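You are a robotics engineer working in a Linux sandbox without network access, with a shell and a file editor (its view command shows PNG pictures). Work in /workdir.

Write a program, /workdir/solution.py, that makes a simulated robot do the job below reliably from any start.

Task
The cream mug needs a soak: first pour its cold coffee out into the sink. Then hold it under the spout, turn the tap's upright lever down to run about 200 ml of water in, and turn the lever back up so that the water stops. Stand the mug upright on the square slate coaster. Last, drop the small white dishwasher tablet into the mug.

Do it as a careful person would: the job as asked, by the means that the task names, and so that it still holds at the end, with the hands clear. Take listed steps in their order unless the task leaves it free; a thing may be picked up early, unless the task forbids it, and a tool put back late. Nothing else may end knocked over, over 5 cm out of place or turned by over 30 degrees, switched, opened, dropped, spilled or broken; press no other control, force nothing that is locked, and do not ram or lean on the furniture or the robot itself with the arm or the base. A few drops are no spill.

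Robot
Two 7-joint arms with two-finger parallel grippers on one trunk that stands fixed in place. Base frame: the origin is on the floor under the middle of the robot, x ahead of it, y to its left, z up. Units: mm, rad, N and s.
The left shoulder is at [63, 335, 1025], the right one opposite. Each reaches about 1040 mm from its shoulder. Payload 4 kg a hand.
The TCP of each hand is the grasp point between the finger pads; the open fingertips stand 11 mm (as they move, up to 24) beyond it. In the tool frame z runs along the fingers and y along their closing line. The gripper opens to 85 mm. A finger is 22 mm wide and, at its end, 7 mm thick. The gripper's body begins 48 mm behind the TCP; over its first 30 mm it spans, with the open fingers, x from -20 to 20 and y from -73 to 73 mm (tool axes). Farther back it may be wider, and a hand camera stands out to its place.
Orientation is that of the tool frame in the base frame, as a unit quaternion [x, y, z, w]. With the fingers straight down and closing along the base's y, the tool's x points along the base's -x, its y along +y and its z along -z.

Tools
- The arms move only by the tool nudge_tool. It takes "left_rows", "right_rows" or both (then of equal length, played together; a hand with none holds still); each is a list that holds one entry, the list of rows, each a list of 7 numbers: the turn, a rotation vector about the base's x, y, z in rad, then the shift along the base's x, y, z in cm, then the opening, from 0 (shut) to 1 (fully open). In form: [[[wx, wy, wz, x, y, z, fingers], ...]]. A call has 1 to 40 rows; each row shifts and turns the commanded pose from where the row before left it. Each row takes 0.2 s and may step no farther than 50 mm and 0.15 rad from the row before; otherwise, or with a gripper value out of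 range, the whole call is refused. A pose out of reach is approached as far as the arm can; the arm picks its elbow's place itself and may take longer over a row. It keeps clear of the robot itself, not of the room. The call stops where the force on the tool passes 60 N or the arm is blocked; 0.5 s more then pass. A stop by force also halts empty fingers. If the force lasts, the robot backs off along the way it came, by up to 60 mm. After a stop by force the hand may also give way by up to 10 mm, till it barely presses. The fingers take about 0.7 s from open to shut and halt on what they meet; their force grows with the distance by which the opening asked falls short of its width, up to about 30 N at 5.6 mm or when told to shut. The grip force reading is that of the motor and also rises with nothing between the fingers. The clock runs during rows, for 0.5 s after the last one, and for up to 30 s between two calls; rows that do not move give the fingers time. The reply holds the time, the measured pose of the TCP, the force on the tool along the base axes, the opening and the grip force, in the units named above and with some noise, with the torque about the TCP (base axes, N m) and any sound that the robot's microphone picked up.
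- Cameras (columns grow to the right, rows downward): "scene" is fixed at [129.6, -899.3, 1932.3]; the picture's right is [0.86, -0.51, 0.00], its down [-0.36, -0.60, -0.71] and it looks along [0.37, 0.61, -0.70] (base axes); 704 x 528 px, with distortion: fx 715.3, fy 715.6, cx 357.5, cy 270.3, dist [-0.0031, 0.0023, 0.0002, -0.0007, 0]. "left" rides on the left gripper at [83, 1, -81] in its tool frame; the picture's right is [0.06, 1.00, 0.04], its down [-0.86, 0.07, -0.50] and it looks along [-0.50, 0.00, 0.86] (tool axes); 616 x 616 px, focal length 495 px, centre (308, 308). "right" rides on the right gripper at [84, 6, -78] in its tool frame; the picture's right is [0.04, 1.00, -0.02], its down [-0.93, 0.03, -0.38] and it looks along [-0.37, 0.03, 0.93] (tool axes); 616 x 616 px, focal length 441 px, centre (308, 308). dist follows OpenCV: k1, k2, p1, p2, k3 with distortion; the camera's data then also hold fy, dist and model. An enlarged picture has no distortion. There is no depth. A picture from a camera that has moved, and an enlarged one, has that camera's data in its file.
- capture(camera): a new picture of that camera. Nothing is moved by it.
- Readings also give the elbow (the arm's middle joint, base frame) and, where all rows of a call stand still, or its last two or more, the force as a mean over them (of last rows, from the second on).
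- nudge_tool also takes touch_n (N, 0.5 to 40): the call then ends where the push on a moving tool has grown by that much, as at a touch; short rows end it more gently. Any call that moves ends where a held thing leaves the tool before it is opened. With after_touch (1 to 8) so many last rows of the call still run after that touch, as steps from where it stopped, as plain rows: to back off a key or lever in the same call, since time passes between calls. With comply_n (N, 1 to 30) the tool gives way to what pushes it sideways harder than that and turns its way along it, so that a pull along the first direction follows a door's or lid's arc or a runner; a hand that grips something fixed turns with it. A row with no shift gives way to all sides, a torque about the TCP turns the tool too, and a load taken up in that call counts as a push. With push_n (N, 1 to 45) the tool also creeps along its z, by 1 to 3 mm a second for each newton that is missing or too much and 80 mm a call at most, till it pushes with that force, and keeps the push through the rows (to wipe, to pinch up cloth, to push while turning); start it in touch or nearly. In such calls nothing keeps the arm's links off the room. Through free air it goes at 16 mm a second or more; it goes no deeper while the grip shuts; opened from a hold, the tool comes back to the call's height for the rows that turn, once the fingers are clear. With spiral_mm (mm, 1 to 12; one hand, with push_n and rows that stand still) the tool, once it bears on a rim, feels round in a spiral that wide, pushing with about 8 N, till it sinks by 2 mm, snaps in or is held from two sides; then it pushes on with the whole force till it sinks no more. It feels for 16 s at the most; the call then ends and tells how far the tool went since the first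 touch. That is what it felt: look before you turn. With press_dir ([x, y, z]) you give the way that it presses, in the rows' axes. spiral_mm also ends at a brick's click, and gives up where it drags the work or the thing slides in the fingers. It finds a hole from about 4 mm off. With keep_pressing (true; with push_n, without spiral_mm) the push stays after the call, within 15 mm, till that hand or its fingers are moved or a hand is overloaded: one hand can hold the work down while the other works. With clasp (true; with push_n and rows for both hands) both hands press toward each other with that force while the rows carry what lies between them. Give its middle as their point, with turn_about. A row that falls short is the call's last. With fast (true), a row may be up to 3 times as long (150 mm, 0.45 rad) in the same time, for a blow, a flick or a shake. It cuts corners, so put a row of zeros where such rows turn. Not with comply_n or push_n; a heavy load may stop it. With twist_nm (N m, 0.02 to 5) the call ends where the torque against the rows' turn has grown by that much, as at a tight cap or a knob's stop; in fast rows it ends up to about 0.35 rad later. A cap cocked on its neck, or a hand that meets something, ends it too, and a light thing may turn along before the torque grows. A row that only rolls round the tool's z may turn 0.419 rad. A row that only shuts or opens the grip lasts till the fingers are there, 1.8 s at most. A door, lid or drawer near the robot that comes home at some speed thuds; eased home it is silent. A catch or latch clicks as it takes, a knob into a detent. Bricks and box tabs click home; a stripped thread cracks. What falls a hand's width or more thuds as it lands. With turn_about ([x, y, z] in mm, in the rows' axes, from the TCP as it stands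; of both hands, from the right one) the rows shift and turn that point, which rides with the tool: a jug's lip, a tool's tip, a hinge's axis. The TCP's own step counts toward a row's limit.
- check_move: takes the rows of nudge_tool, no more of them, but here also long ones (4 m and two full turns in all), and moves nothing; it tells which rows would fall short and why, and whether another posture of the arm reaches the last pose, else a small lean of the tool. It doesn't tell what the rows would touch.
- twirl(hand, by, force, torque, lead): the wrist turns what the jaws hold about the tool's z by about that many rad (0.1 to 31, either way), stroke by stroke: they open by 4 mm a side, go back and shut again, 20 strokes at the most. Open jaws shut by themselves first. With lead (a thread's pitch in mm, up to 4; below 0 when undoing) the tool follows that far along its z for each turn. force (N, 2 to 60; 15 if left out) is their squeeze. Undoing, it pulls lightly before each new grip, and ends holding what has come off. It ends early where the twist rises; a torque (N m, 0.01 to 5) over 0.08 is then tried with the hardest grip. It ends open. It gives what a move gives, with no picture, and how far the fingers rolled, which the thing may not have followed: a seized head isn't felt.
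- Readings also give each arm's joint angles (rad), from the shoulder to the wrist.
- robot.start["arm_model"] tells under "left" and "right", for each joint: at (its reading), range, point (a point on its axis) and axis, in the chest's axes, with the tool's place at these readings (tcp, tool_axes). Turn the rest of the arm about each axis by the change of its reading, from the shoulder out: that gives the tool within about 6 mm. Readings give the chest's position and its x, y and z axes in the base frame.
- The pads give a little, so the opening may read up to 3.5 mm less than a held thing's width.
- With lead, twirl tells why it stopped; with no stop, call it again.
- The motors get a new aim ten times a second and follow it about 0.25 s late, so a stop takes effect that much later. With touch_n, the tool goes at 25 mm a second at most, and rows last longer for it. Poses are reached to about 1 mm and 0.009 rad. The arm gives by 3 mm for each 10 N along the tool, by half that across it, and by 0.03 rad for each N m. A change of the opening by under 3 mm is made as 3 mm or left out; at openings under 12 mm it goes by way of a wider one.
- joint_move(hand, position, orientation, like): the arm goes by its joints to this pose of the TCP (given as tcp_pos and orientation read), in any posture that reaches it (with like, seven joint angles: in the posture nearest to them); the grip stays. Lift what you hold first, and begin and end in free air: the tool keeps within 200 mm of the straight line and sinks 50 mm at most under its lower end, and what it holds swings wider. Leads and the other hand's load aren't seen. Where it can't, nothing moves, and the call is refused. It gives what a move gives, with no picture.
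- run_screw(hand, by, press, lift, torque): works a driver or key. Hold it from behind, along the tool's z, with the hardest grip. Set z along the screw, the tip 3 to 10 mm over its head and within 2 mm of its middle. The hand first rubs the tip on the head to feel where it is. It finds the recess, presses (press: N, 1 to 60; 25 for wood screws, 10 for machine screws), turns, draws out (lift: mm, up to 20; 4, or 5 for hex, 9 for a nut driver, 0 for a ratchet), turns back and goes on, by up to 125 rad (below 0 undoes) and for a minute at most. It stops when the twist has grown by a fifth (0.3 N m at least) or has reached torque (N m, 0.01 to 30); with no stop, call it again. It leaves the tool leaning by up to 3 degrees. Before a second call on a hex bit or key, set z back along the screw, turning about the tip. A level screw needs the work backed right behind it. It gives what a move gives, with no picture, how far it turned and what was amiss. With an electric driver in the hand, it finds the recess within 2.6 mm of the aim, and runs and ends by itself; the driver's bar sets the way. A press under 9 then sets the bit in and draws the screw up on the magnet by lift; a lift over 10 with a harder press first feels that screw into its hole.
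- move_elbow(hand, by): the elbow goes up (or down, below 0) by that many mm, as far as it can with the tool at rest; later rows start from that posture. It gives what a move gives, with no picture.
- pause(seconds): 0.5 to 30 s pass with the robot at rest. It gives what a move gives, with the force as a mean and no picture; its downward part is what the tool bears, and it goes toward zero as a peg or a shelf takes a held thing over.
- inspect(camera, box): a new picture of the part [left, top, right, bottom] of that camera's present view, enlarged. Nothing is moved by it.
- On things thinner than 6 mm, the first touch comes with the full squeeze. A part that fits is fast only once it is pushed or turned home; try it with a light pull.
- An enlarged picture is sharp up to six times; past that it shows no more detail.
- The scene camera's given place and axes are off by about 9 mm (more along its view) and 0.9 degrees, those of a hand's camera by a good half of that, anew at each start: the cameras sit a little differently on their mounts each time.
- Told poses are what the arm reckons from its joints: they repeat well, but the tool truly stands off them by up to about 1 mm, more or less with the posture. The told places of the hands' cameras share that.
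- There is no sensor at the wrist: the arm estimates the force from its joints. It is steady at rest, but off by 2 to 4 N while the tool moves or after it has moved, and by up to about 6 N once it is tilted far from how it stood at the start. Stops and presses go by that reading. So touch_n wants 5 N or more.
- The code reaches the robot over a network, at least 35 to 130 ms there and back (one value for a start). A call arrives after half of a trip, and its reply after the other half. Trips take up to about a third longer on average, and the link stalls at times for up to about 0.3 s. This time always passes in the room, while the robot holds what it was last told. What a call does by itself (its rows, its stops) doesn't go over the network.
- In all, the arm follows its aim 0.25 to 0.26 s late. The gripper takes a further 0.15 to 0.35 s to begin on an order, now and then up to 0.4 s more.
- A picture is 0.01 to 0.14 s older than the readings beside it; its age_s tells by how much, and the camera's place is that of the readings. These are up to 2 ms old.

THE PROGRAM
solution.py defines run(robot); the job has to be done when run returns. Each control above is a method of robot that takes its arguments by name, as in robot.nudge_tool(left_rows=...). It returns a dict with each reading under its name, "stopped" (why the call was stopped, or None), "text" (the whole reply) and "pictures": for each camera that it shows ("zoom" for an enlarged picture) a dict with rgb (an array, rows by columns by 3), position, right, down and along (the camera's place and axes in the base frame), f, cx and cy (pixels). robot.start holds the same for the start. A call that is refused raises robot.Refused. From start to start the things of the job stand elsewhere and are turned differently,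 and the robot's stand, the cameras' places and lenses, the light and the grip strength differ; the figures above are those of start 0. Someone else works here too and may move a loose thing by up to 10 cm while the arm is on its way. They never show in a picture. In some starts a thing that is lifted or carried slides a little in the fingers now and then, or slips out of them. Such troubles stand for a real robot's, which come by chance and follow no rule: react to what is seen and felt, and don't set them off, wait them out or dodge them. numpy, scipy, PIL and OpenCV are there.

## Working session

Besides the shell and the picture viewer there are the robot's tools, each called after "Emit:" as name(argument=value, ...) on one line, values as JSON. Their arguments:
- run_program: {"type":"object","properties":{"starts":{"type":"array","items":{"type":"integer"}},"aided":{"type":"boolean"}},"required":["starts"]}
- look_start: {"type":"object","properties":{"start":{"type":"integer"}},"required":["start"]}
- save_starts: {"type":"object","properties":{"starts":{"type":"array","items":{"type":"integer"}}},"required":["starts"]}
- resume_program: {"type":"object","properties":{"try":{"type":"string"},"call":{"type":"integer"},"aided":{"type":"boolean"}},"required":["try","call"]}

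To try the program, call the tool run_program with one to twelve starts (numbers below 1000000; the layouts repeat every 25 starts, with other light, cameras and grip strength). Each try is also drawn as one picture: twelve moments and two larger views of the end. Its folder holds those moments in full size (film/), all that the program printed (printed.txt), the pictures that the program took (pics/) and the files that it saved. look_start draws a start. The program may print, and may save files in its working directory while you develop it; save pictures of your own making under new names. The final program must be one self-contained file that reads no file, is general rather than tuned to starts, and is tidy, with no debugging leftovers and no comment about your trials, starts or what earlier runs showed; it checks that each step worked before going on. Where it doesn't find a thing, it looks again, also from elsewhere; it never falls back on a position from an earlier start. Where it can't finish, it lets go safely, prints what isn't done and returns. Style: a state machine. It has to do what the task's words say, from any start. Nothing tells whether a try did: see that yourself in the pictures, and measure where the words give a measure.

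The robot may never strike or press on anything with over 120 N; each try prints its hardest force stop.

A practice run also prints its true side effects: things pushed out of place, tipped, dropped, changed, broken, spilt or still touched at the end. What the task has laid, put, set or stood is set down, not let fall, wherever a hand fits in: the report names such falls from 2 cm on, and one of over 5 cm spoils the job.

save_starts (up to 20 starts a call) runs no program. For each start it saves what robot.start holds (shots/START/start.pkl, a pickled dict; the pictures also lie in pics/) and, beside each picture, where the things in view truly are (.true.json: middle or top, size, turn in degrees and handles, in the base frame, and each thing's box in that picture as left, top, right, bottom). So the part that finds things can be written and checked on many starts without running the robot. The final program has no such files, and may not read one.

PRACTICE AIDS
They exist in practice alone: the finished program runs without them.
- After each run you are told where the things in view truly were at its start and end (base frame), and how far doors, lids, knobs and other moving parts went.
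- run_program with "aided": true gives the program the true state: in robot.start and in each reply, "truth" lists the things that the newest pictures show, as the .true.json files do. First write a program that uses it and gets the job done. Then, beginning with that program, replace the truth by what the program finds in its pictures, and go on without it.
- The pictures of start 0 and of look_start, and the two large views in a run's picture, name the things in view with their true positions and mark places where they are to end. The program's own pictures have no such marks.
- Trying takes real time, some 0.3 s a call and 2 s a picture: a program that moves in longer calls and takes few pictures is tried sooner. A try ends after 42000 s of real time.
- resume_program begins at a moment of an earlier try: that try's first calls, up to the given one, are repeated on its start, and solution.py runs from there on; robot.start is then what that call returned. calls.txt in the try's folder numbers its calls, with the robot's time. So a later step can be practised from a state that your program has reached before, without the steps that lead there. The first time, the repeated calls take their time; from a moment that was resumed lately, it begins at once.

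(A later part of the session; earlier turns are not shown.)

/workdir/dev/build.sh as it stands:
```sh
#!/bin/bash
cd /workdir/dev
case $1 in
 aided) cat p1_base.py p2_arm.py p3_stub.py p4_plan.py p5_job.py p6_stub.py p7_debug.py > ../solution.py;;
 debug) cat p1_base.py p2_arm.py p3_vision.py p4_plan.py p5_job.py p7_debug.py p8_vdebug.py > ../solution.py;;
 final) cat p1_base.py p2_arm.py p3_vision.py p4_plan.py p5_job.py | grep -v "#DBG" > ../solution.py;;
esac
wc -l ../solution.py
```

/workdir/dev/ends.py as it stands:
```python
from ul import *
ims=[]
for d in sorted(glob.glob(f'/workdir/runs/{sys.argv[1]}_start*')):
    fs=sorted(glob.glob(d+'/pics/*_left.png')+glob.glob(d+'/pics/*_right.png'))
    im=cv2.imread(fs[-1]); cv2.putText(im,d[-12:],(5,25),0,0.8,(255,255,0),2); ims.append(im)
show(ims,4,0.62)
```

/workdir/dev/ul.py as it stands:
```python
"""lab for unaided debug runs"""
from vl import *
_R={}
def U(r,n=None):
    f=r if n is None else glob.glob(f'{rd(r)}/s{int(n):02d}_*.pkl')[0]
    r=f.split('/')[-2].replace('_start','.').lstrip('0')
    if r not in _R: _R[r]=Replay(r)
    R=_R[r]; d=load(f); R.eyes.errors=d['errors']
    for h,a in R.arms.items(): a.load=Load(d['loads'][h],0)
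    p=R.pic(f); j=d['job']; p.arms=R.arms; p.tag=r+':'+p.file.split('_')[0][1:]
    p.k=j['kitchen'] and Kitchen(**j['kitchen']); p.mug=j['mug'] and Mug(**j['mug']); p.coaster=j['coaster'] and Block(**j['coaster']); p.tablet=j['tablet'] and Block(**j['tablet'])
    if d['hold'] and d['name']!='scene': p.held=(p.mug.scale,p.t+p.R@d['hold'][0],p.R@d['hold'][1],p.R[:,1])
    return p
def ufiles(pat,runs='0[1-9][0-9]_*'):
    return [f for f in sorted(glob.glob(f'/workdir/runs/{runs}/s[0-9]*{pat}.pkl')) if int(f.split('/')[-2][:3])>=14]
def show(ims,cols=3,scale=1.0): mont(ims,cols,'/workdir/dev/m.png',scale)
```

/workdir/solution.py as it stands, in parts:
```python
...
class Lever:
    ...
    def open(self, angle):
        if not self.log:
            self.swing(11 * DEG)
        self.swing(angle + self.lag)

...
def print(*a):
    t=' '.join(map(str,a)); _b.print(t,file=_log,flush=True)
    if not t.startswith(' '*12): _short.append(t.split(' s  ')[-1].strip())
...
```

```bash
cd /workdir; grep -c "" /dev/null; for f in runs/0[1-9]*/log.txt; do grep -H -B7 "nudge_tool stopped.*held thing left" $f | grep -E "to the tablet|left the tool|FILL|to the mug" | cut -c1-150; done | tail -40; grep -n "tablet\|snap.*tablet" runs/043_start168/log.txt | tail -32 | cut -c1-170
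```

```text
0
runs/015_start107/log.txt:            !! 368.9 nudge_tool stopped in row 13 (left hand): the held thing left the tool; the commanded pose is now the m
runs/022_start119/log.txt- 202.7 s  FILL
runs/022_start119/log.txt:            !! 212.1 nudge_tool stopped in row 5 (left hand): the held thing left the tool; the commanded pose is now the me
runs/022_start119/log.txt:            !! 429.0 nudge_tool stopped in row 4 (right hand): the held thing left the tool; the commanded pose is now the m
runs/023_start105/log.txt:            !! 306.9 nudge_tool stopped in row 7 (left hand): the held thing left the tool; the commanded pose is now the me
runs/023_start121/log.txt-            to the tablet: right #0/8 at [-168. -333.  173.] az -83 pitch 90 err 1.4 q [-0.2  0.7 -0.7  1.   0.4  1.6 -1.7]
runs/023_start121/log.txt:            !! 366.0 nudge_tool stopped in row 20 (right hand): the held thing left the tool; the commanded pose is now the 
runs/024_start115/log.txt-            to the tablet: right #0/12 at [-174. -517.  178.] az -12 pitch 90 err 1.1 q [-0.4  0.9 -0.9  0.6  0.7  1.9 -0.2]
runs/024_start115/log.txt:            !! 304.9 nudge_tool stopped in row 10 (right hand): the held thing left the tool; the commanded pose is now the 
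runs/024_start115/log.txt-            to the tablet: right #0/12 at [-189. -522.  178.] az -4 pitch 90 err 1.4 q [-0.3  0.7 -0.3  0.7  0.2  1.8  0.1]
runs/024_start115/log.txt:            !! 335.4 nudge_tool stopped in row 11 (right hand): the held thing left the tool; the commanded pose is now the 
runs/024_start115/log.txt-            to the tablet: right #0/12 at [-189. -520.  178.] az -39 pitch 90 err 1.9 q [-0.3  0.7 -0.2  0.7  0.1  1.7 -0.5]
runs/024_start115/log.txt:            !! 362.5 nudge_tool stopped in row 9 (right hand): the held thing left the tool; the commanded pose is now the m
runs/024_start115/log.txt-            to the tablet: right #0/12 at [-202. -519.  177.] az 19 pitch 90 err 1.1 q [-0.4  0.7 -0.5  0.8  0.3  1.7  0.5]
runs/024_start115/log.txt:            !! 389.1 nudge_tool stopped in row 7 (right hand): the held thing left the tool; the commanded pose is now the m
runs/024_start122/log.txt-            to the tablet: right #0/16 at [-144. -385.  183.] az 6 pitch 90 err 0.8 q [-0.2  0.6 -0.4  1.   0.2  1.6 -0. ]
runs/024_start122/log.txt:            !! 388.5 nudge_tool stopped in row 6 (right hand): the held thing left the tool; the commanded pose is now the m
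runs/024_start127/log.txt-            to the tablet: right #0/8 at [-174. -574.  174.] az -41 pitch 90 err 0.8 q [ 2.4 -0.6  2.5  0.9  0.4  1.7 -0.5]
runs/024_start127/log.txt:            !! 331.5 nudge_tool stopped in row 7 (right hand): the held thing left the tool; the commanded pose is now the m
runs/042_start161/log.txt-            to the tablet: left #0/16 at [-179. -281.  173.] az -65 pitch 90 err 1.3 q [-0.2  0.6 -0.8  0.9  0.5  1.7 -0.2]
runs/042_start161/log.txt:            !! 382.0 nudge_tool stopped in row 11 (left hand): the held thing left the tool; the commanded pose is now the m
runs/042_start164/log.txt:            !! 210.6 nudge_tool stopped in row 1 (right hand): the held thing left the tool; the commanded pose is now the m
runs/043_start167/log.txt-            to the tablet: right #0/11 at [-259. -617.  182.] az -83 pitch 90 err 0.9 q [-0.5  0.5 -0.2  1.1  0.1  1.5 -1.1]
runs/043_start167/log.txt:            !! 332.9 nudge_tool stopped in row 28 (right hand): the held thing left the tool; the commanded pose is now the 
runs/043_start168/log.txt-            to the tablet: right #0/16 at [-224. -234.  174.] az 99 pitch 90 err 1.3 q [ 0.   0.5 -0.4  1.   0.2  1.6  1.4]
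runs/043_start168/log.txt:            !! 342.8 nudge_tool stopped in row 17 (right hand): the held thing left the tool; the commanded pose is now the 
23:               . tablet False [(54, 0.86, array([-246., -297.,   16.])), (16, 0.59, array([-248., -303.,   26.])), (13, 0.45, array([ 161., -516.,   36.])), (11, 0.55,
64:               . tablet True [(16, 0.69, array([-243., -298.,   16.])), (16, 0.67, array([-243., -298.,   16.])), (8, 0.55, array([-241., -301.,   26.])), (7, 0.55, ar
71:               . tablet True [(13, 0.69, array([-246., -297.,   16.])), (4, 0.48, array([-247., -299.,   36.])), (0, 0.41, array([-244., -300.,   26.]))]
125:               . tablet True [(16, 0.67, array([-243., -298.,   16.])), (15, 0.66, array([-243., -298.,   16.])), (8, 0.55, array([-241., -301.,   26.])), (7, 0.54, a
132:               . tablet True [(16, 0.68, array([-243., -298.,   16.])), (16, 0.67, array([-243., -298.,   16.])), (8, 0.56, array([-240., -301.,   26.])), (8, 0.56, a
141:            to the tablet: right #0/16 at [-305. -300.  163.] az -61 pitch 90 err 0.8 q [ 0.2  0.3  0.1  1.4 -0.   1.5 -1.1]
142:               . snap 51 right pick_tablet
143:               . tablet True [(22, 0.8, array([-245., -296.,   16.])), (22, 0.8, array([-245., -296.,   16.])), (7, 0.55, array([-250., -303.,   26.])), (6, 0.51, arr
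144:               . snap 52 right pick_tablet
145:               . tablet True [(23, 0.81, array([-239., -282.,   16.])), (14, 0.64, array([-238., -284.,   16.])), (10, 0.6, array([-238., -285.,   36.])), (10, 0.6, a
146:          the tablet is not where it was seen before
148:            to the tablet: right #0/16 at [-239. -282.  171.] az -61 pitch 90 err 1.1 q [ 0.3  0.4  0.1  1.1 -0.1  1.6 -1.1]
149:               . snap 53 right pick_tablet
150:               . tablet True []
151:               . tablet False [(18, 0.82, array([-223., -234.,   16.])), (9, 0.61, array([-224., -237.,   36.])), (5, 0.52, array([-218., -238.,   26.])), (-9, 0.22, 
152:          the tablet is not where it was seen before
154:            to the tablet: right #0/16 at [-224. -234.  174.] az 99 pitch 90 err 1.3 q [ 0.   0.5 -0.4  1.   0.2  1.6  1.4]
155:               . snap 54 right pick_tablet
156:               . tablet True [(20, 0.83, array([-223., -233.,   16.])), (20, 0.83, array([-223., -233.,   16.])), (4, 0.49, array([-219., -230.,   26.])), (4, 0.48, a
157:               . snap 55 right pick_tablet
158:               . tablet True [(17, 0.76, array([-223., -233.,   16.])), (17, 0.76, array([-223., -233.,   16.])), (6, 0.53, array([-223., -230.,   36.])), (5, 0.53, a
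170:               . snap 57 scene pick_tablet-locate
171:               . tablet False [(18, 0.77, array([-187., -239.,   16.])), (10, 0.61, array([-190., -247.,   36.])), (6, 0.51, array([-193., -245.,   26.])), (4, 0.42, 
172:            to the tablet: right #0/16 at [-187. -239.  173.] az 81 pitch 90 err 0.8 q [ 0.   0.6 -0.5  0.8  0.3  1.7  1.1]
173:               . snap 58 right pick_tablet
174:               . tablet True [(20, 0.84, array([-189., -238.,   16.])), (20, 0.84, array([-189., -239.,   16.])), (6, 0.53, array([-184., -235.,   36.])), (5, 0.52, a
175:               . snap 59 right pick_tablet
176:               . tablet True [(17, 0.76, array([-189., -238.,   16.])), (17, 0.76, array([-189., -238.,   16.])), (8, 0.58, array([-189., -235.,   36.])), (7, 0.58, a
179:               . snap 60 right drop_tablet-see_mug
180:               . snap 61 scene drop_tablet-see_mug
```

```bash
cd /workdir/dev; python3 ends.py 043; ./build.sh final; awk 'length>120' ../solution.py; python3 -m pyflakes ../solution.py 2>&1 | head; grep -n "note(\|open(\|pickle\|DBG\|dbg\|truth" ../solution.py; python3 -c "
import ast,re
s=open('/workdir/solution.py').read(); t=ast.parse(s)
names=[n.name for n in ast.walk(t) if isinstance(n,(ast.FunctionDef,ast.ClassDef))]
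print([n for n in set(names) if len(re.findall(r'\b'+n+r'\b',s))<2])
print([n for n in set(re.findall(r'\b[A-Z_]{3,}\b',s)) if len(re.findall(r'\b'+n+r'\b',s))<2])
"; sed -n 1,40p ../solution.py
```

```text
2577 ../solution.py
python3.13: No module named pyflakes
1704:    def open(self, angle):
2203:        lever.open(np.clip(lever.PLAY + amount / (5 * self.flow), 7 * DEG, 15 * DEG))
[]
['BORDER_REPLICATE', 'INTER_LINEAR']
"""Soak the mug: pour its coffee out, run in 200 ml of water, stand it on the coaster, add the tablet.

Units are mm, rad, N and s. A pose is the array (x, y, z, azimuth, pitch, roll) of a TCP in the
base frame: the fingers point along the azimuth and dip by the pitch, and with no roll the hand
camera is on top. The job itself is the state machine in class Job, at the end of the file.
"""
import copy
import itertools
import time
from collections import Counter
from contextlib import suppress
from dataclasses import dataclass, replace
from enum import Enum, auto

import cv2
import numpy as np
from scipy import ndimage
from scipy.spatial.transform import Rotation

DEG = np.pi / 180
UP = np.array([0.0, 0.0, 1.0])
HANDS = ("left", "right")
FULL_OPENING = 85.0


class Setback(Exception):
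    """A step did not work as planned."""
    weight = 1      # how much of the job's patience it uses up


class NoWay(Setback):
    """No clear path was found."""


class Lost(Setback):
    """A search from all sides did not find a thing."""
    weight = 4


# ---------------------------------------------------------------------------------- geometry
```

View /workdir/dev/m.png

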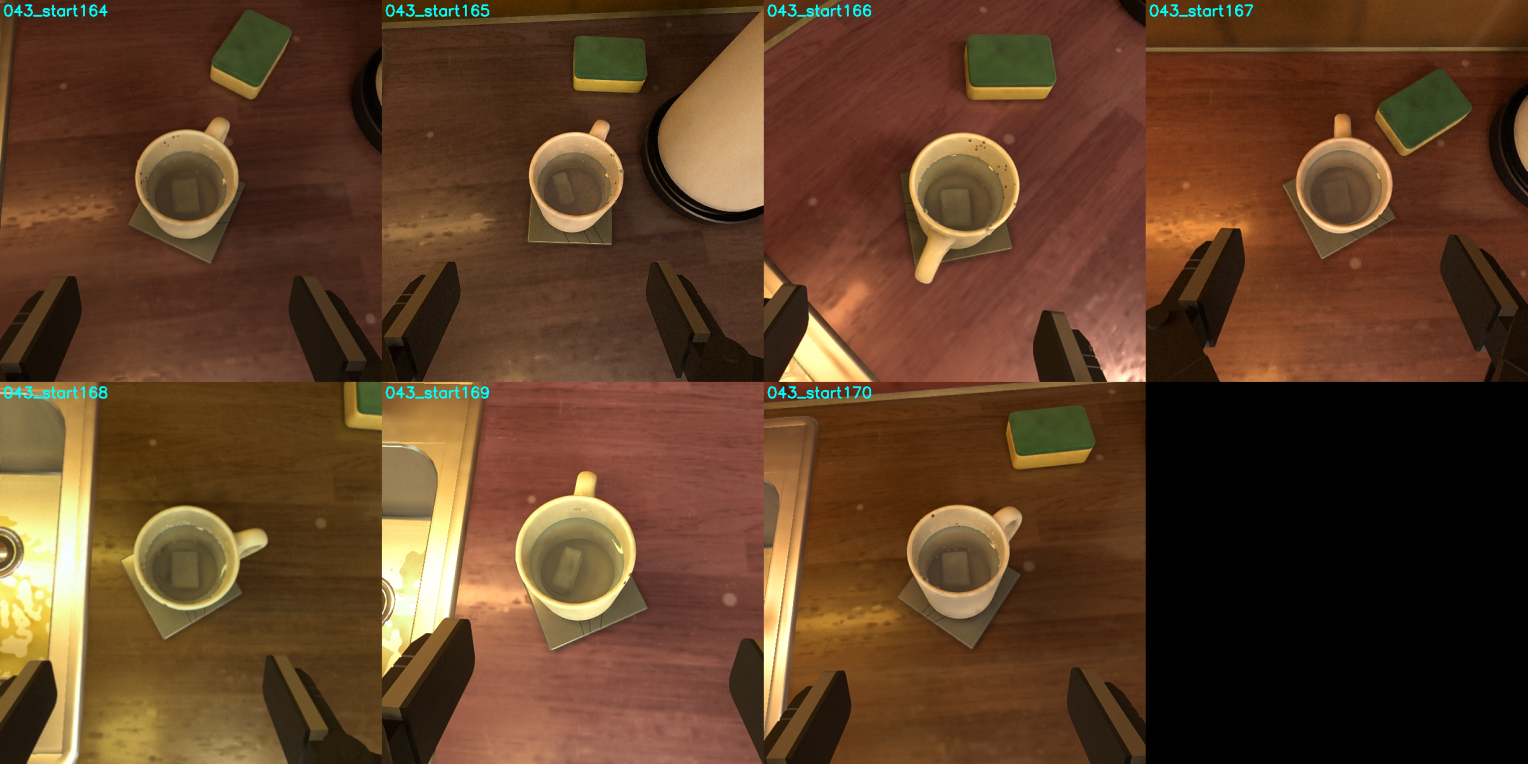

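Emit:
run_program(starts=[200,201,202,203,204,205,206])

```text
start 200: the program ran to its end; ended at 367 s after 155 calls; force stops 0; side effects: none; picture: runs/044_start200/film.png
truly, at the start (base frame, mm): mug middle [538.0, -272.0, 937.0], turned -64.0 degrees; sink bowl middle [758.0, 3.0, 735.0], turned -89.0 degrees; slate coaster middle [690.0, -335.0, 893.0], turned -96.0 degrees; dishwasher tablet middle [610.0, -476.0, 898.0], turned -59.0 degrees
truly, at the end (base frame, mm): mug middle [708.0, -333.0, 943.0], turned 7.0 degrees; sink bowl middle [758.0, 3.0, 735.0], turned -89.0 degrees; slate coaster middle [690.0, -335.0, 893.0], turned -96.0 degrees; dishwasher tablet tray middle [542.0, -782.0, 900.0], turned -116.0 degrees
truly, parts that move: tap spout turns from 0 (shut) to 60 (open) degrees: 0 at the start, 0 to 0 on the way, -0 at the end; kettle lid turns from 0 (shut) to 82 (open) degrees: -0 at the start, -0 to -0 on the way, -0 at the end; kettle switch turns from 0 (shut) to 14 (open) degrees: -0 at the start, -0 to -0 on the way, -0 at the end; dishwasher program dial turns from 0 (shut) to 240 (open) degrees: 0 at the start, 0 to 0 on the way, 0 at the end; tap lever turns from 0 (shut) to 40 (open) degrees: 0 at the start, 0 to 13.6 on the way, 0 at the end; toaster lever slides from 0 (shut) to 75 (open) mm: -0 at the start, -0 to -0 on the way, -0 at the end; toaster browning dial turns from 0 (shut) to 250 (open) degrees: 100 at the start, 100 to 100 on the way, 100 at the end
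   0.0 s  SURVEY
  63.3 s  PICK_MUG
  99.7 s  CARRY_MUG
  99.7 s  POUR
 123.0 s  CARRY_MUG
 123.0 s  FILL
          the mug holds 0 ml
          the mug holds 186 ml
 167.7 s  CARRY_MUG
 167.7 s  SET_DOWN
 219.6 s  PICK_MUG
 274.0 s  CARRY_MUG
 274.0 s  SET_DOWN
 303.2 s  CHECK_MUG
 307.7 s  PICK_TABLET
 323.8 s  DROP_TABLET
 339.9 s  CHECK_MUG
The job is done.

start 201: the program ran to its end; ended at 377 s after 166 calls; force stops 0; side effects: none; picture: runs/044_start201/film.png
truly, at the start (base frame, mm): mug middle [694.0, -255.0, 936.0], turned -61.0 degrees; sink bowl middle [783.0, 24.0, 737.0], turned -91.0 degrees; slate coaster middle [950.0, -292.0, 893.0], turned -51.0 degrees; dishwasher tablet middle [556.0, -531.0, 898.0], turned -102.0 degrees
truly, at the end (base frame, mm): mug middle [965.0, -297.0, 942.0], turned -22.0 degrees; sink bowl middle [783.0, 24.0, 737.0], turned -91.0 degrees; slate coaster middle [950.0, -292.0, 893.0], turned -51.0 degrees; dishwasher tablet tray middle [551.0, -748.0, 900.0], turned -90.0 degrees
truly, parts that move: tap spout turns from 0 (shut) to 60 (open) degrees: 0 at the start, 0 to 0 on the way, -0 at the end; kettle lid turns from 0 (shut) to 82 (open) degrees: -0 at the start, -0 to -0 on the way, -0 at the end; kettle switch turns from 0 (shut) to 14 (open) degrees: -0 at the start, -0 to -0 on the way, -0 at the end; tap lever turns from 0 (shut) to 40 (open) degrees: 0 at the start, 0 to 16.3 on the way, 0.1 at the end; toaster browning dial turns from 0 (shut) to 250 (open) degrees: 100 at the start, 100 to 100 on the way, 100 at the end
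   0.0 s  SURVEY
  63.3 s  PICK_MUG
  98.8 s  CARRY_MUG
  98.8 s  POUR
 121.8 s  CARRY_MUG
 121.8 s  FILL
          the mug holds 0 ml
          the mug holds 203 ml
 170.9 s  CARRY_MUG
 170.9 s  SET_DOWN
 207.5 s  PICK_MUG
 254.7 s  CARRY_MUG
 254.7 s  SET_DOWN
 289.4 s  CHECK_MUG
 296.1 s  PICK_TABLET
          the fingers shut to 0 mm, which is not the tablet's width
 309.1 s  RECOVER
 319.6 s  CHECK_MUG
 324.9 s  PICK_TABLET
          the tablet is not where it was seen before
 329.8 s  PICK_TABLET
 344.8 s  DROP_TABLET
 366.0 s  CHECK_MUG
The job is done.

start 202: the program ran to its end; ended at 381 s after 176 calls; force stops 0; side effects: none; picture: runs/044_start202/film.png
truly, at the start (base frame, mm): mug middle [562.0, -210.0, 984.0], turned -89.0 degrees; sink bowl middle [752.0, 38.0, 774.0], turned -92.0 degrees; slate coaster middle [731.0, -428.0, 937.0], turned -123.0 degrees; dishwasher tablet middle [557.0, -542.0, 943.0], turned 71.0 degrees
truly, at the end (base frame, mm): mug middle [748.0, -435.0, 989.0], turned -32.0 degrees; sink bowl middle [752.0, 38.0, 774.0], turned -92.0 degrees; slate coaster middle [731.0, -428.0, 938.0], turned -123.0 degrees; dishwasher tablet tray middle [501.0, -770.0, 945.0], turned -118.0 degrees
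truly, parts that move: tap spout turns from 0 (shut) to 60 (open) degrees: 0 at the start, 0 to 0 on the way, -0 at the end; dishwasher power button slides from 0 (shut) to 2 (open) mm: -0 at the start, -0 to -0 on the way, -0 at the end; dishwasher program dial turns from 0 (shut) to 240 (open) degrees: 0 at the start, 0 to 0 on the way, 0 at the end; tap lever turns from 0 (shut) to 40 (open) degrees: 0 at the start, 0 to 14.8 on the way, 0 at the end; kettle switch turns from 0 (shut) to 14 (open) degrees: -0 at the start, -0 to -0 on the way, -0 at the end; kettle lid turns from 0 (shut) to 82 (open) degrees: -0 at the start, -0 to -0 on the way, -0 at the end
   0.0 s  SURVEY
  62.3 s  PICK_MUG
 118.5 s  CARRY_MUG
 118.5 s  POUR
 141.0 s  CARRY_MUG
 141.0 s  FILL
          the mug holds 0 ml
          the mug holds 189 ml
 186.0 s  CARRY_MUG
 186.0 s  SET_DOWN
          things are not where they were seen before
 212.7 s  SET_DOWN
 235.1 s  PICK_MUG
 288.7 s  CARRY_MUG
 288.7 s  SET_DOWN
 308.1 s  CHECK_MUG
 312.2 s  PICK_TABLET
          the right arm stopped: stopped in row 6 (right hand): the held thing left the tool; the commanded pose is now the measured one
 328.4 s  RECOVER
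 340.1 s  CHECK_MUG
 344.1 s  PICK_TABLET
 358.9 s  DROP_TABLET
 374.1 s  CHECK_MUG
The job is done.

start 203: the program ran to its end; ended at 407 s after 162 calls; force stops 0; side effects: none; picture: runs/044_start203/film.png
truly, at the start (base frame, mm): mug middle [674.0, -147.0, 958.0], turned -59.0 degrees; sink bowl middle [761.0, 129.0, 752.0], turned -84.0 degrees; slate coaster middle [853.0, -277.0, 913.0], turned -152.0 degrees; dishwasher tablet middle [755.0, -477.0, 918.0], turned -136.0 degrees
truly, at the end (base frame, mm): mug middle [869.0, -287.0, 964.0], turned -25.0 degrees; sink bowl middle [761.0, 129.0, 752.0], turned -84.0 degrees; slate coaster middle [853.0, -277.0, 913.0], turned -152.0 degrees; dishwasher tablet tray middle [617.0, -677.0, 920.0], turned -100.0 degrees
truly, parts that move: tap spout turns from 0 (shut) to 60 (open) degrees: 0 at the start, 0 to 0 on the way, -0 at the end; tap lever turns from 0 (shut) to 40 (open) degrees: 0 at the start, 0 to 14.3 on the way, 0 at the end; kettle lid turns from 0 (shut) to 82 (open) degrees: -0 at the start, -0 to -0 on the way, -0 at the end
   0.0 s  SURVEY
  68.9 s  PICK_MUG
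 102.4 s  CARRY_MUG
 102.4 s  POUR
 148.3 s  CARRY_MUG
 148.3 s  FILL
          the mug holds 0 ml
          the mug holds 203 ml
 188.7 s  CARRY_MUG
 188.7 s  SET_DOWN
 225.8 s  PICK_MUG
          the mug slid in the fingers
 278.1 s  PICK_MUG
 310.8 s  CARRY_MUG
 310.8 s  SET_DOWN
 348.2 s  CHECK_MUG
 367.0 s  PICK_TABLET
 381.9 s  DROP_TABLET
 400.5 s  CHECK_MUG
The job is done.

start 204: the program ran to its end; ended at 439 s after 181 calls; force stops 0; side effects: none; picture: runs/044_start204/film.png
truly, at the start (base frame, mm): mug middle [657.0, -414.0, 928.0], turned 78.0 degrees; sink bowl middle [771.0, 90.0, 727.0], turned -88.0 degrees; slate coaster middle [861.0, -225.0, 885.0], turned 139.0 degrees; dishwasher tablet middle [731.0, -413.0, 889.0], turned -106.0 degrees
truly, at the end (base frame, mm): mug middle [877.0, -222.0, 934.0], turned 18.0 degrees; sink bowl middle [771.0, 90.0, 727.0], turned -88.0 degrees; slate coaster middle [861.0, -225.0, 885.0], turned 139.0 degrees; dishwasher tablet tray middle [562.0, -692.0, 891.0], turned -86.0 degrees
truly, parts that move: tap spout turns from 0 (shut) to 60 (open) degrees: 0 at the start, 0 to 0 on the way, -0 at the end; kettle lid turns from 0 (shut) to 82 (open) degrees: -0 at the start, -0 to -0 on the way, -0 at the end; kettle switch turns from 0 (shut) to 14 (open) degrees: -0 at the start, -0 to -0 on the way, -0 at the end; toaster cancel button slides from 0 (shut) to 2 (open) mm: -0 at the start, -0 to -0 on the way, -0 at the end; toaster browning dial turns from 0 (shut) to 250 (open) degrees: 100 at the start, 100 to 100 on the way, 100 at the end; tap lever turns from 0 (shut) to 40 (open) degrees: 0 at the start, 0 to 13.9 on the way, 0 at the end
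   0.0 s  SURVEY
  65.2 s  PICK_MUG
 100.0 s  CARRY_MUG
 100.0 s  POUR
 145.2 s  CARRY_MUG
 145.2 s  SET_DOWN
 167.2 s  PICK_MUG
 220.7 s  CARRY_MUG
 220.7 s  FILL
          the mug holds 0 ml
          the mug holds 211 ml
 283.2 s  CARRY_MUG
 283.2 s  SET_DOWN
 323.9 s  PICK_MUG
 355.3 s  CARRY_MUG
 355.3 s  SET_DOWN
 391.0 s  CHECK_MUG
 395.4 s  PICK_TABLET
 409.6 s  DROP_TABLET
 427.0 s  CHECK_MUG
The job is done.

start 205: the program ran to its end; ended at 359 s after 163 calls; force stops 0; side effects: none; picture: runs/044_start205/film.png
truly, at the start (base frame, mm): mug middle [743.0, 28.0, 966.0], turned 18.0 degrees; sink bowl middle [572.0, 485.0, 758.0], turned -50.0 degrees; slate coaster middle [775.0, 284.0, 921.0], turned 32.0 degrees; dishwasher tablet middle [892.0, -166.0, 926.0], turned -141.0 degrees; tap spout middle [693.0, 587.0, 1195.0], turned to 0.0 degrees (shut 0.0, open 60.0)
truly, at the end (base frame, mm): mug middle [794.0, 288.0, 973.0], turned 8.0 degrees; sink bowl middle [572.0, 485.0, 758.0], turned -50.0 degrees; slate coaster middle [775.0, 284.0, 921.0], turned 32.0 degrees; soap pump middle [377.0, 881.0, 1104.0], slid to -0.0 (shut 0.0, open 14.0)
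truly, parts that move: tap spout turns from 0 (shut) to 60 (open) degrees: 0 at the start, 0 to 0 on the way, 0 at the end; soap pump slides from 0 (shut) to 14 (open) mm: -0 at the start, -0 to -0 on the way, -0 at the end; dishwasher program dial turns from 0 (shut) to 240 (open) degrees: 0 at the start, 0 to 0 on the way, 0 at the end; kettle lid turns from 0 (shut) to 82 (open) degrees: -0 at the start, -0 to -0 on the way, -0 at the end; tap lever turns from 0 (shut) to 40 (open) degrees: 0 at the start, 0 to 14.5 on the way, 0 at the end; kettle switch turns from 0 (shut) to 14 (open) degrees: 0 at the start, 0 to 0 on the way, 0 at the end; toaster cancel button slides from 0 (shut) to 2 (open) mm: -0 at the start, -0 to -0 on the way, -0 at the end
   0.0 s  SURVEY
  62.5 s  PICK_MUG
  93.0 s  CARRY_MUG
  93.0 s  POUR
 149.9 s  CARRY_MUG
 149.9 s  SET_DOWN
 169.2 s  FILL_STANDING
          the hands can't reach spout and lever at once, so the mug stands under the spout
          the mug holds 137 ml
 220.0 s  FILL_STANDING
          the hands can't reach spout and lever at once, so the mug stands under the spout
          the mug holds 201 ml
 256.5 s  PICK_MUG
 284.8 s  CARRY_MUG
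 284.8 s  SET_DOWN
 311.2 s  CHECK_MUG
 312.9 s  PICK_TABLET
 329.1 s  DROP_TABLET
 348.0 s  CHECK_MUG
The job is done.

start 206: the program ran to its end; ended at 393 s after 186 calls; force stops 0; side effects: none; picture: runs/044_start206/film.png
truly, at the start (base frame, mm): mug middle [682.0, 82.0, 966.0], turned -161.0 degrees; sink bowl middle [554.0, 558.0, 757.0], turned -47.0 degrees; slate coaster middle [827.0, 285.0, 920.0], turned -61.0 degrees; dishwasher tablet middle [831.0, 65.0, 926.0], turned 96.0 degrees; tap spout middle [670.0, 665.0, 1194.0], turned to 0.0 degrees (shut 0.0, open 60.0)
truly, at the end (base frame, mm): mug middle [810.0, 280.0, 972.0], turned -161.0 degrees; sink bowl middle [554.0, 558.0, 757.0], turned -47.0 degrees; slate coaster middle [827.0, 285.0, 920.0], turned -61.0 degrees; soap pump middle [341.0, 946.0, 1104.0], slid to -0.0 (shut 0.0, open 14.0)
truly, parts that move: tap spout turns from 0 (shut) to 60 (open) degrees: 0 at the start, 0 to 0 on the way, -0 at the end; soap pump slides from 0 (shut) to 14 (open) mm: -0 at the start, -0 to -0 on the way, -0 at the end; dishwasher program dial turns from 0 (shut) to 240 (open) degrees: 0 at the start, 0 to 0 on the way, 0 at the end; dishwasher power button slides from 0 (shut) to 2 (open) mm: -0 at the start, -0 to -0 on the way, -0 at the end; dishwasher start button slides from 0 (shut) to 2 (open) mm: -0 at the start, -0 to -0 on the way, -0 at the end; tap lever turns from 0 (shut) to 40 (open) degrees: 0 at the start, 0 to 13.4 on the way, 0.3 at the end; kettle lid turns from 0 (shut) to 82 (open) degrees: -0 at the start, -0 to -0 on the way, -0 at the end; toaster cancel button slides from 0 (shut) to 2 (open) mm: -0 at the start, -0 to -0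 on the way, -0 at the end
   0.0 s  SURVEY
  59.9 s  PICK_MUG
  95.3 s  CARRY_MUG
  95.3 s  POUR
 130.5 s  CARRY_MUG
 130.5 s  SET_DOWN
 152.3 s  FILL_STANDING
          the hands can't reach spout and lever at once, so the mug stands under the spout
          the mug holds 144 ml
 196.8 s  FILL_STANDING
          the hands can't reach spout and lever at once, so the mug stands under the spout
          the mug holds 195 ml
 236.8 s  PICK_MUG
 286.1 s  CARRY_MUG
 286.1 s  SET_DOWN
 316.9 s  CHECK_MUG
 318.9 s  PICK_TABLET
          the fingers shut to 0 mm, which is not the tablet's width
 332.6 s  RECOVER
 344.6 s  CHECK_MUG
 351.1 s  PICK_TABLET
          the tablet is not where it was seen before
 353.8 s  PICK_TABLET
 368.2 s  DROP_TABLET
 383.7 s  CHECK_MUG
The job is done.
```

```bash
cd /workdir/dev; python3 ends.py 044; cp ../solution.py /workdir/dev/final_v1.txt
```

```text
(no output)
```

View /workdir/dev/m.png

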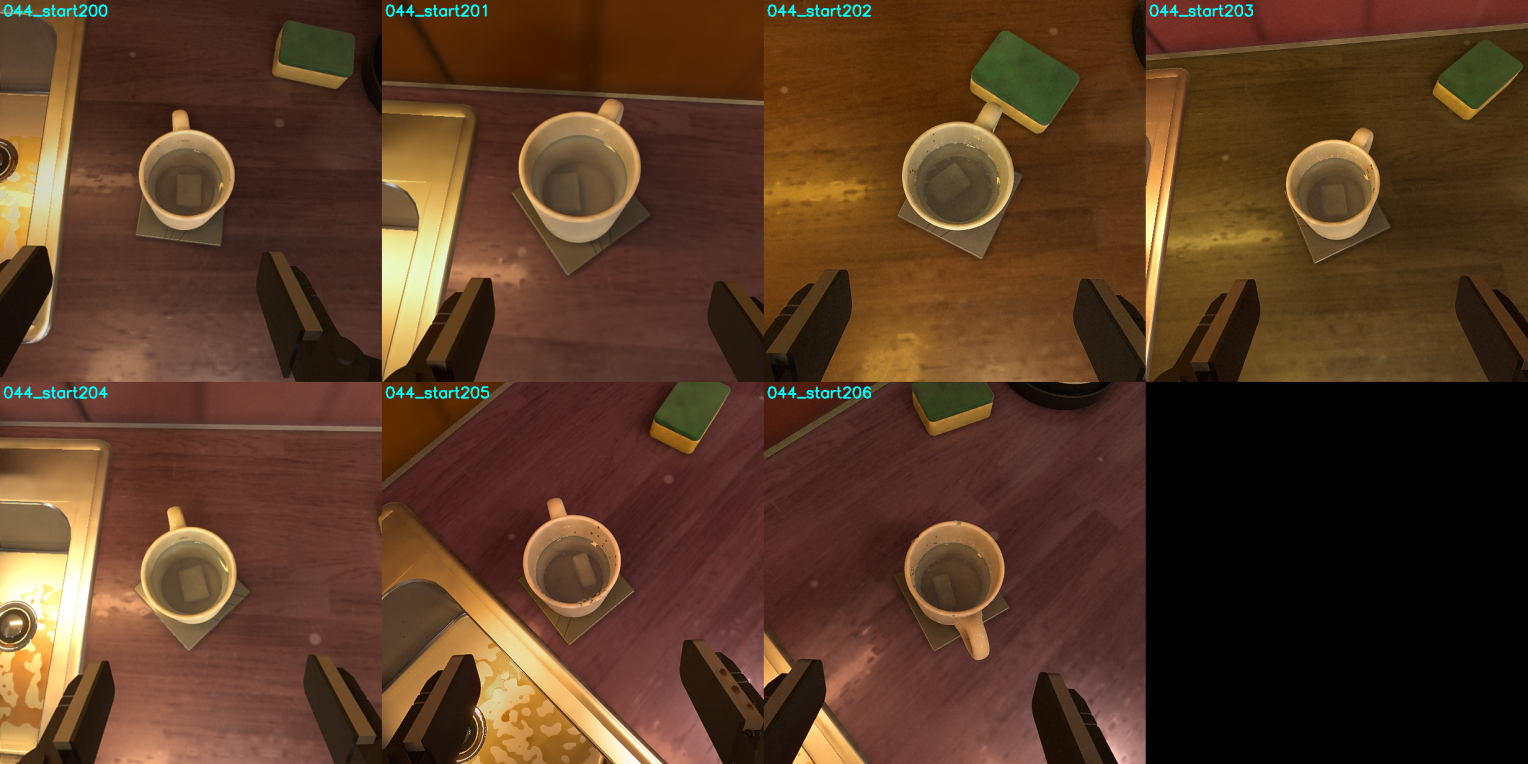

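View /workdir/runs/044_start205/film.png

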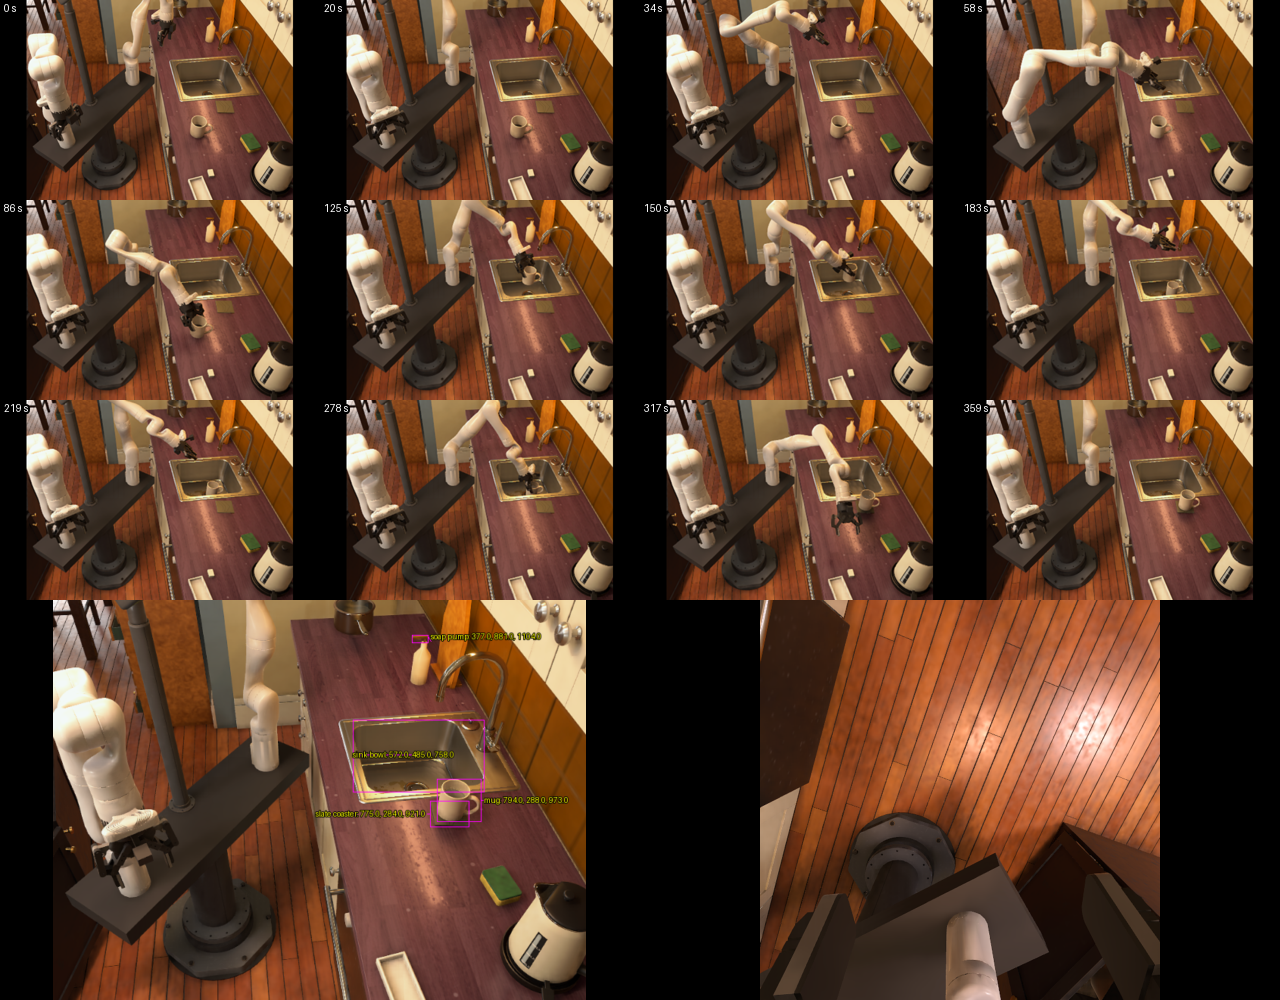

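Emit:
run_program(starts=[207,208,209,210,211,212,213])

```text
start 207: the program ran to its end; ended at 414 s after 193 calls; force stops 0; side effects: none; picture: runs/045_start207/film.png
truly, at the start (base frame, mm): mug middle [956.0, -59.0, 978.0], turned -84.0 degrees; sink bowl middle [610.0, 468.0, 767.0], turned -43.0 degrees; slate coaster middle [876.0, 304.0, 933.0], turned -128.0 degrees; dishwasher tablet middle [774.0, 216.0, 938.0], turned -165.0 degrees
truly, at the end (base frame, mm): mug middle [893.0, 302.0, 984.0], turned -7.0 degrees; sink bowl middle [610.0, 468.0, 767.0], turned -43.0 degrees; slate coaster middle [876.0, 304.0, 933.0], turned -128.0 degrees; soap pump middle [328.0, 821.0, 1118.0], slid to -0.0 (shut 0.0, open 14.0); soap bottle middle [345.0, 828.0, 1013.0], turned -68.0 degrees; saucepan lid middle [-90.0, 1054.0, 1048.0], turned -43.0 degrees; saucepan middle [-27.0, 995.0, 980.0], turned -43.0 degrees
truly, parts that move: soap pump slides from 0 (shut) to 14 (open) mm: -0 at the start, -0 to -0 on the way, -0 at the end; tap spout turns from 0 (shut) to 60 (open) degrees: 0 at the start, 0 to 0 on the way, -0 at the end; dishwasher program dial turns from 0 (shut) to 240 (open) degrees: 0 at the start, 0 to 0 on the way, 0 at the end; toaster cancel button slides from 0 (shut) to 2 (open) mm: -0 at the start, -0 to -0 on the way, -0 at the end; kettle switch turns from 0 (shut) to 14 (open) degrees: -0 at the start, -0 to -0 on the way, -0 at the end; kettle lid turns from 0 (shut) to 82 (open) degrees: -0 at the start, -0 to -0 on the way, -0 at the end; tap lever turns from 0 (shut) to 40 (open) degrees: 0 at the start, 0 to 13.8 on the way, 0 at the end
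   0.0 s  SURVEY
  64.9 s  PICK_MUG
 108.5 s  CARRY_MUG
 108.5 s  POUR
 140.5 s  CARRY_MUG
 140.5 s  SET_DOWN
 165.7 s  PICK_MUG
 202.7 s  CARRY_MUG
 202.7 s  SET_DOWN
 229.2 s  FILL_STANDING
          the hands can't reach spout and lever at once, so the mug stands under the spout
          the mug holds 129 ml
 267.0 s  FILL_STANDING
          the hands can't reach spout and lever at once, so the mug stands under the spout
          the mug holds 207 ml
 303.6 s  PICK_MUG
 337.3 s  CARRY_MUG
 337.3 s  SET_DOWN
 362.4 s  CHECK_MUG
 364.4 s  PICK_TABLET
 377.7 s  DROP_TABLET
 394.4 s  CHECK_MUG
The job is done.

start 208: the program ran to its end; ended at 398 s after 181 calls; force stops 0; side effects: none; picture: runs/045_start208/film.png
truly, at the start (base frame, mm): mug middle [639.0, -170.0, 942.0], turned 151.0 degrees; sink bowl middle [762.0, 104.0, 740.0], turned -83.0 degrees; slate coaster middle [682.0, -430.0, 898.0], turned 98.0 degrees; dishwasher tablet middle [590.0, -310.0, 903.0], turned 135.0 degrees
truly, at the end (base frame, mm): mug middle [692.0, -446.0, 948.0], turned -56.0 degrees; sink bowl middle [762.0, 104.0, 740.0], turned -83.0 degrees; slate coaster middle [681.0, -430.0, 898.0], turned 98.0 degrees
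truly, parts that move: tap spout turns from 0 (shut) to 60 (open) degrees: 0 at the start, 0 to 0 on the way, 0 at the end; tap lever turns from 0 (shut) to 40 (open) degrees: 0 at the start, 0 to 14.6 on the way, 0 at the end
   0.0 s  SURVEY
  65.2 s  PICK_MUG
          the mug slid in the fingers
 101.2 s  PICK_MUG
 126.6 s  CARRY_MUG
 126.6 s  SET_DOWN
 147.8 s  PICK_MUG
 174.6 s  CARRY_MUG
 174.6 s  POUR
 200.5 s  CARRY_MUG
 200.5 s  FILL
          the mug holds 0 ml
          the mug holds 190 ml
 256.5 s  CARRY_MUG
 256.5 s  SET_DOWN
 294.9 s  PICK_MUG
 331.9 s  CARRY_MUG
 331.9 s  SET_DOWN
 356.1 s  CHECK_MUG
 362.4 s  PICK_TABLET
 377.2 s  DROP_TABLET
 392.1 s  CHECK_MUG
The job is done.

start 209: the program ran to its end; ended at 350 s after 160 calls; force stops 0; side effects: none; picture: runs/045_start209/film.png
truly, at the start (base frame, mm): mug middle [682.0, 22.0, 972.0], turned -33.0 degrees; sink bowl middle [555.0, 571.0, 763.0], turned -47.0 degrees; slate coaster middle [775.0, 186.0, 927.0], turned -166.0 degrees; dishwasher tablet middle [885.0, -60.0, 932.0], turned -163.0 degrees
truly, at the end (base frame, mm): mug middle [794.0, 187.0, 978.0], turned -2.0 degrees; sink bowl middle [555.0, 571.0, 763.0], turned -47.0 degrees; slate coaster middle [775.0, 186.0, 927.0], turned -166.0 degrees; dishwasher tablet middle [783.0, 182.0, 945.0], turned -129.0 degrees; soap pump middle [340.0, 959.0, 1110.0], slid to -0.0 (shut 0.0, open 14.0)
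truly, parts that move: soap pump slides from 0 (shut) to 14 (open) mm: -0 at the start, -0 to -0 on the way, -0 at the end; tap spout turns from 0 (shut) to 60 (open) degrees: 0 at the start, 0 to 0 on the way, -0 at the end; dishwasher program dial turns from 0 (shut) to 240 (open) degrees: 0 at the start, 0 to 0 on the way, 0 at the end; kettle switch turns from 0 (shut) to 14 (open) degrees: -0 at the start, -0 to -0 on the way, -0 at the end; tap lever turns from 0 (shut) to 40 (open) degrees: 0 at the start, 0 to 14.2 on the way, 0 at the end; kettle lid turns from 0 (shut) to 82 (open) degrees: -0 at the start, -0 to -0 on the way, -0 at the end
   0.0 s  SURVEY
  58.2 s  PICK_MUG
  93.7 s  CARRY_MUG
  93.7 s  POUR
 129.0 s  CARRY_MUG
 129.0 s  SET_DOWN
 148.6 s  FILL_STANDING
          the hands can't reach spout and lever at once, so the mug stands under the spout
          the mug holds 139 ml
 187.8 s  FILL_STANDING
          the hands can't reach spout and lever at once, so the mug stands under the spout
          the mug holds 198 ml
 229.5 s  PICK_MUG
 277.8 s  CARRY_MUG
 277.8 s  SET_DOWN
 304.7 s  CHECK_MUG
 306.3 s  PICK_TABLET
 327.6 s  DROP_TABLET
 342.0 s  CHECK_MUG
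The job is done.

start 210: the program ran to its end; ended at 450 s after 191 calls; force stops 0; side effects: none; picture: runs/045_start210/film.png
truly, at the start (base frame, mm): mug middle [658.0, -394.0, 973.0], turned -150.0 degrees; sink bowl middle [750.0, 2.0, 763.0], turned -92.0 degrees; slate coaster middle [853.0, -361.0, 928.0], turned -89.0 degrees; dishwasher tablet middle [443.0, -363.0, 933.0], turned -54.0 degrees
truly, at the end (base frame, mm): mug middle [870.0, -368.0, 979.0], turned -26.0 degrees; sink bowl middle [750.0, 2.0, 763.0], turned -92.0 degrees; slate coaster middle [853.0, -361.0, 928.0], turned -89.0 degrees; dishwasher tablet tray middle [489.0, -795.0, 935.0], turned -93.0 degrees
truly, parts that move: tap spout turns from 0 (shut) to 60 (open) degrees: 0 at the start, 0 to 0 on the way, -0 at the end; tap lever turns from 0 (shut) to 40 (open) degrees: 0 at the start, 0 to 15.7 on the way, 0.1 at the end; soap pump slides from 0 (shut) to 14 (open) mm: -0 at the start, -0 to -0 on the way, -0 at the end
   0.0 s  SURVEY
  65.5 s  PICK_MUG
  94.3 s  CARRY_MUG
  94.3 s  POUR
 131.9 s  CARRY_MUG
 131.9 s  SET_DOWN
 153.5 s  PICK_MUG
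          the mug slid in the fingers
 188.8 s  PICK_MUG
 218.2 s  CARRY_MUG
 218.2 s  FILL
          the mug holds 0 ml
          the mug holds 199 ml
 284.5 s  CARRY_MUG
 284.5 s  SET_DOWN
 319.9 s  PICK_MUG
 374.6 s  CARRY_MUG
 374.6 s  SET_DOWN
 400.7 s  CHECK_MUG
 408.6 s  PICK_TABLET
 422.8 s  DROP_TABLET
 439.7 s  CHECK_MUG
The job is done.

start 211: the program ran to its end; ended at 362 s after 166 calls; force stops 0; side effects: none; picture: runs/045_start211/film.png
truly, at the start (base frame, mm): mug middle [702.0, 341.0, 977.0], turned 95.0 degrees; sink bowl middle [484.0, 584.0, 765.0], turned -41.0 degrees; slate coaster middle [838.0, 506.0, 931.0], turned -99.0 degrees; dishwasher tablet middle [617.0, 172.0, 936.0], turned 76.0 degrees
truly, at the end (base frame, mm): mug middle [851.0, 517.0, 983.0], turned 35.0 degrees; sink bowl middle [484.0, 584.0, 765.0], turned -41.0 degrees; slate coaster middle [837.0, 506.0, 931.0], turned -99.0 degrees; soap pump middle [199.0, 996.0, 1117.0], slid to -0.0 (shut 0.0, open 14.0); soap bottle middle [197.0, 1014.0, 1011.0], turned 7.0 degrees
truly, parts that move: soap pump slides from 0 (shut) to 14 (open) mm: -0 at the start, -0 to -0 on the way, -0 at the end; tap spout turns from 0 (shut) to 60 (open) degrees: 0 at the start, 0 to 0 on the way, 0 at the end; tap lever turns from 0 (shut) to 40 (open) degrees: 0 at the start, 0 to 13.9 on the way, -0 at the end
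   0.0 s  SURVEY
  69.7 s  PICK_MUG
 103.3 s  CARRY_MUG
 103.3 s  POUR
 133.0 s  CARRY_MUG
 133.0 s  SET_DOWN
 158.5 s  FILL_STANDING
          the hands can't reach spout and lever at once, so the mug stands under the spout
          the mug holds 139 ml
 213.9 s  FILL_STANDING
          the hands can't reach spout and lever at once, so the mug stands under the spout
          the mug holds 200 ml
 249.3 s  PICK_MUG
 280.7 s  CARRY_MUG
 280.7 s  SET_DOWN
 306.6 s  CHECK_MUG
 308.8 s  PICK_TABLET
 325.9 s  DROP_TABLET
 342.8 s  CHECK_MUG
The job is done.

start 212: the program ran to its end; ended at 351 s after 182 calls; force stops 0; side effects: none; picture: runs/045_start212/film.png
truly, at the start (base frame, mm): mug middle [518.0, -649.0, 978.0], turned -76.0 degrees; sink bowl middle [662.0, -419.0, 768.0], turned -128.0 degrees; slate coaster middle [410.0, -850.0, 933.0], turned -52.0 degrees; dishwasher tablet middle [339.0, -483.0, 938.0], turned -108.0 degrees
truly, at the end (base frame, mm): mug middle [417.0, -867.0, 984.0], turned -70.0 degrees; sink bowl middle [662.0, -419.0, 768.0], turned -128.0 degrees; slate coaster middle [410.0, -850.0, 933.0], turned -52.0 degrees; dishwasher tablet middle [413.0, -854.0, 951.0], turned -135.0 degrees; dishwasher tablet tray middle [-30.0, -903.0, 940.0], turned -112.0 degrees
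truly, parts that move: tap spout turns from 0 (shut) to 60 (open) degrees: 0 at the start, 0 to 0 on the way, 0 at the end; tap lever turns from 0 (shut) to 40 (open) degrees: 0 at the start, 0 to 13.9 on the way, 0.1 at the end
   0.0 s  SURVEY
  60.8 s  PICK_MUG
  87.3 s  CARRY_MUG
  87.3 s  POUR
 116.3 s  CARRY_MUG
 116.3 s  SET_DOWN
 133.7 s  FILL_STANDING
          the hands can't reach spout and lever at once, so the mug stands under the spout
          the mug holds 132 ml
 170.1 s  FILL_STANDING
          the hands can't reach spout and lever at once, so the mug stands under the spout
          the mug holds 197 ml
 205.0 s  PICK_MUG
 242.6 s  CARRY_MUG
 242.6 s  SET_DOWN
 271.9 s  CHECK_MUG
 273.6 s  PICK_TABLET
          the fingers shut to 0 mm, which is not the tablet's width
 287.2 s  RECOVER
 295.5 s  CHECK_MUG
 299.5 s  PICK_TABLET
          the tablet is not where it was seen before
 303.8 s  PICK_TABLET
 327.5 s  DROP_TABLET
 344.3 s  CHECK_MUG
The job is done.

start 213: the program ran to its end; ended at 408 s after 176 calls; force stops 0; side effects: none; picture: runs/045_start213/film.png
truly, at the start (base frame, mm): mug middle [535.0, -385.0, 966.0], turned 89.0 degrees; sink bowl middle [760.0, -81.0, 760.0], turned -95.0 degrees; slate coaster middle [945.0, -422.0, 921.0], turned 179.0 degrees; dishwasher tablet middle [811.0, -554.0, 926.0], turned 138.0 degrees; dishwasher power button middle [428.0, -506.0, 780.0], slid to -0.0 (shut 0.0, open 2.0); dishwasher program dial middle [414.0, -565.0, 786.0], turned to 0.0 degrees (shut 0.0, open 240.0)
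truly, at the end (base frame, mm): mug middle [963.0, -424.0, 972.0], turned -11.0 degrees; sink bowl middle [760.0, -81.0, 760.0], turned -95.0 degrees; slate coaster middle [944.0, -422.0, 921.0], turned 179.0 degrees
truly, parts that move: dishwasher power button slides from 0 (shut) to 2 (open) mm: -0 at the start, -0 to -0 on the way, -0 at the end; dishwasher program dial turns from 0 (shut) to 240 (open) degrees: 0 at the start, 0 to 0 on the way, 0 at the end; soap pump slides from 0 (shut) to 14 (open) mm: -0 at the start, -0 to -0 on the way, -0 at the end; tap spout turns from 0 (shut) to 60 (open) degrees: 0 at the start, 0 to 0 on the way, -0 at the end; tap lever turns from 0 (shut) to 40 (open) degrees: 0 at the start, 0 to 15.4 on the way, 0 at the end
   0.0 s  SURVEY
  63.1 s  PICK_MUG
 101.9 s  CARRY_MUG
 101.9 s  POUR
 131.1 s  CARRY_MUG
 131.1 s  SET_DOWN
 158.7 s  PICK_MUG
 204.5 s  CARRY_MUG
 204.5 s  FILL
          the mug holds 0 ml
          the mug holds 191 ml
 252.4 s  CARRY_MUG
 252.4 s  SET_DOWN
 288.7 s  PICK_MUG
 325.7 s  CARRY_MUG
 325.7 s  SET_DOWN
 359.9 s  CHECK_MUG
 367.2 s  PICK_TABLET
 382.4 s  DROP_TABLET
 400.1 s  CHECK_MUG
The job is done.
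```

```bash
cd /workdir/dev; python3 ends.py 045
```

```text
(no output)
```

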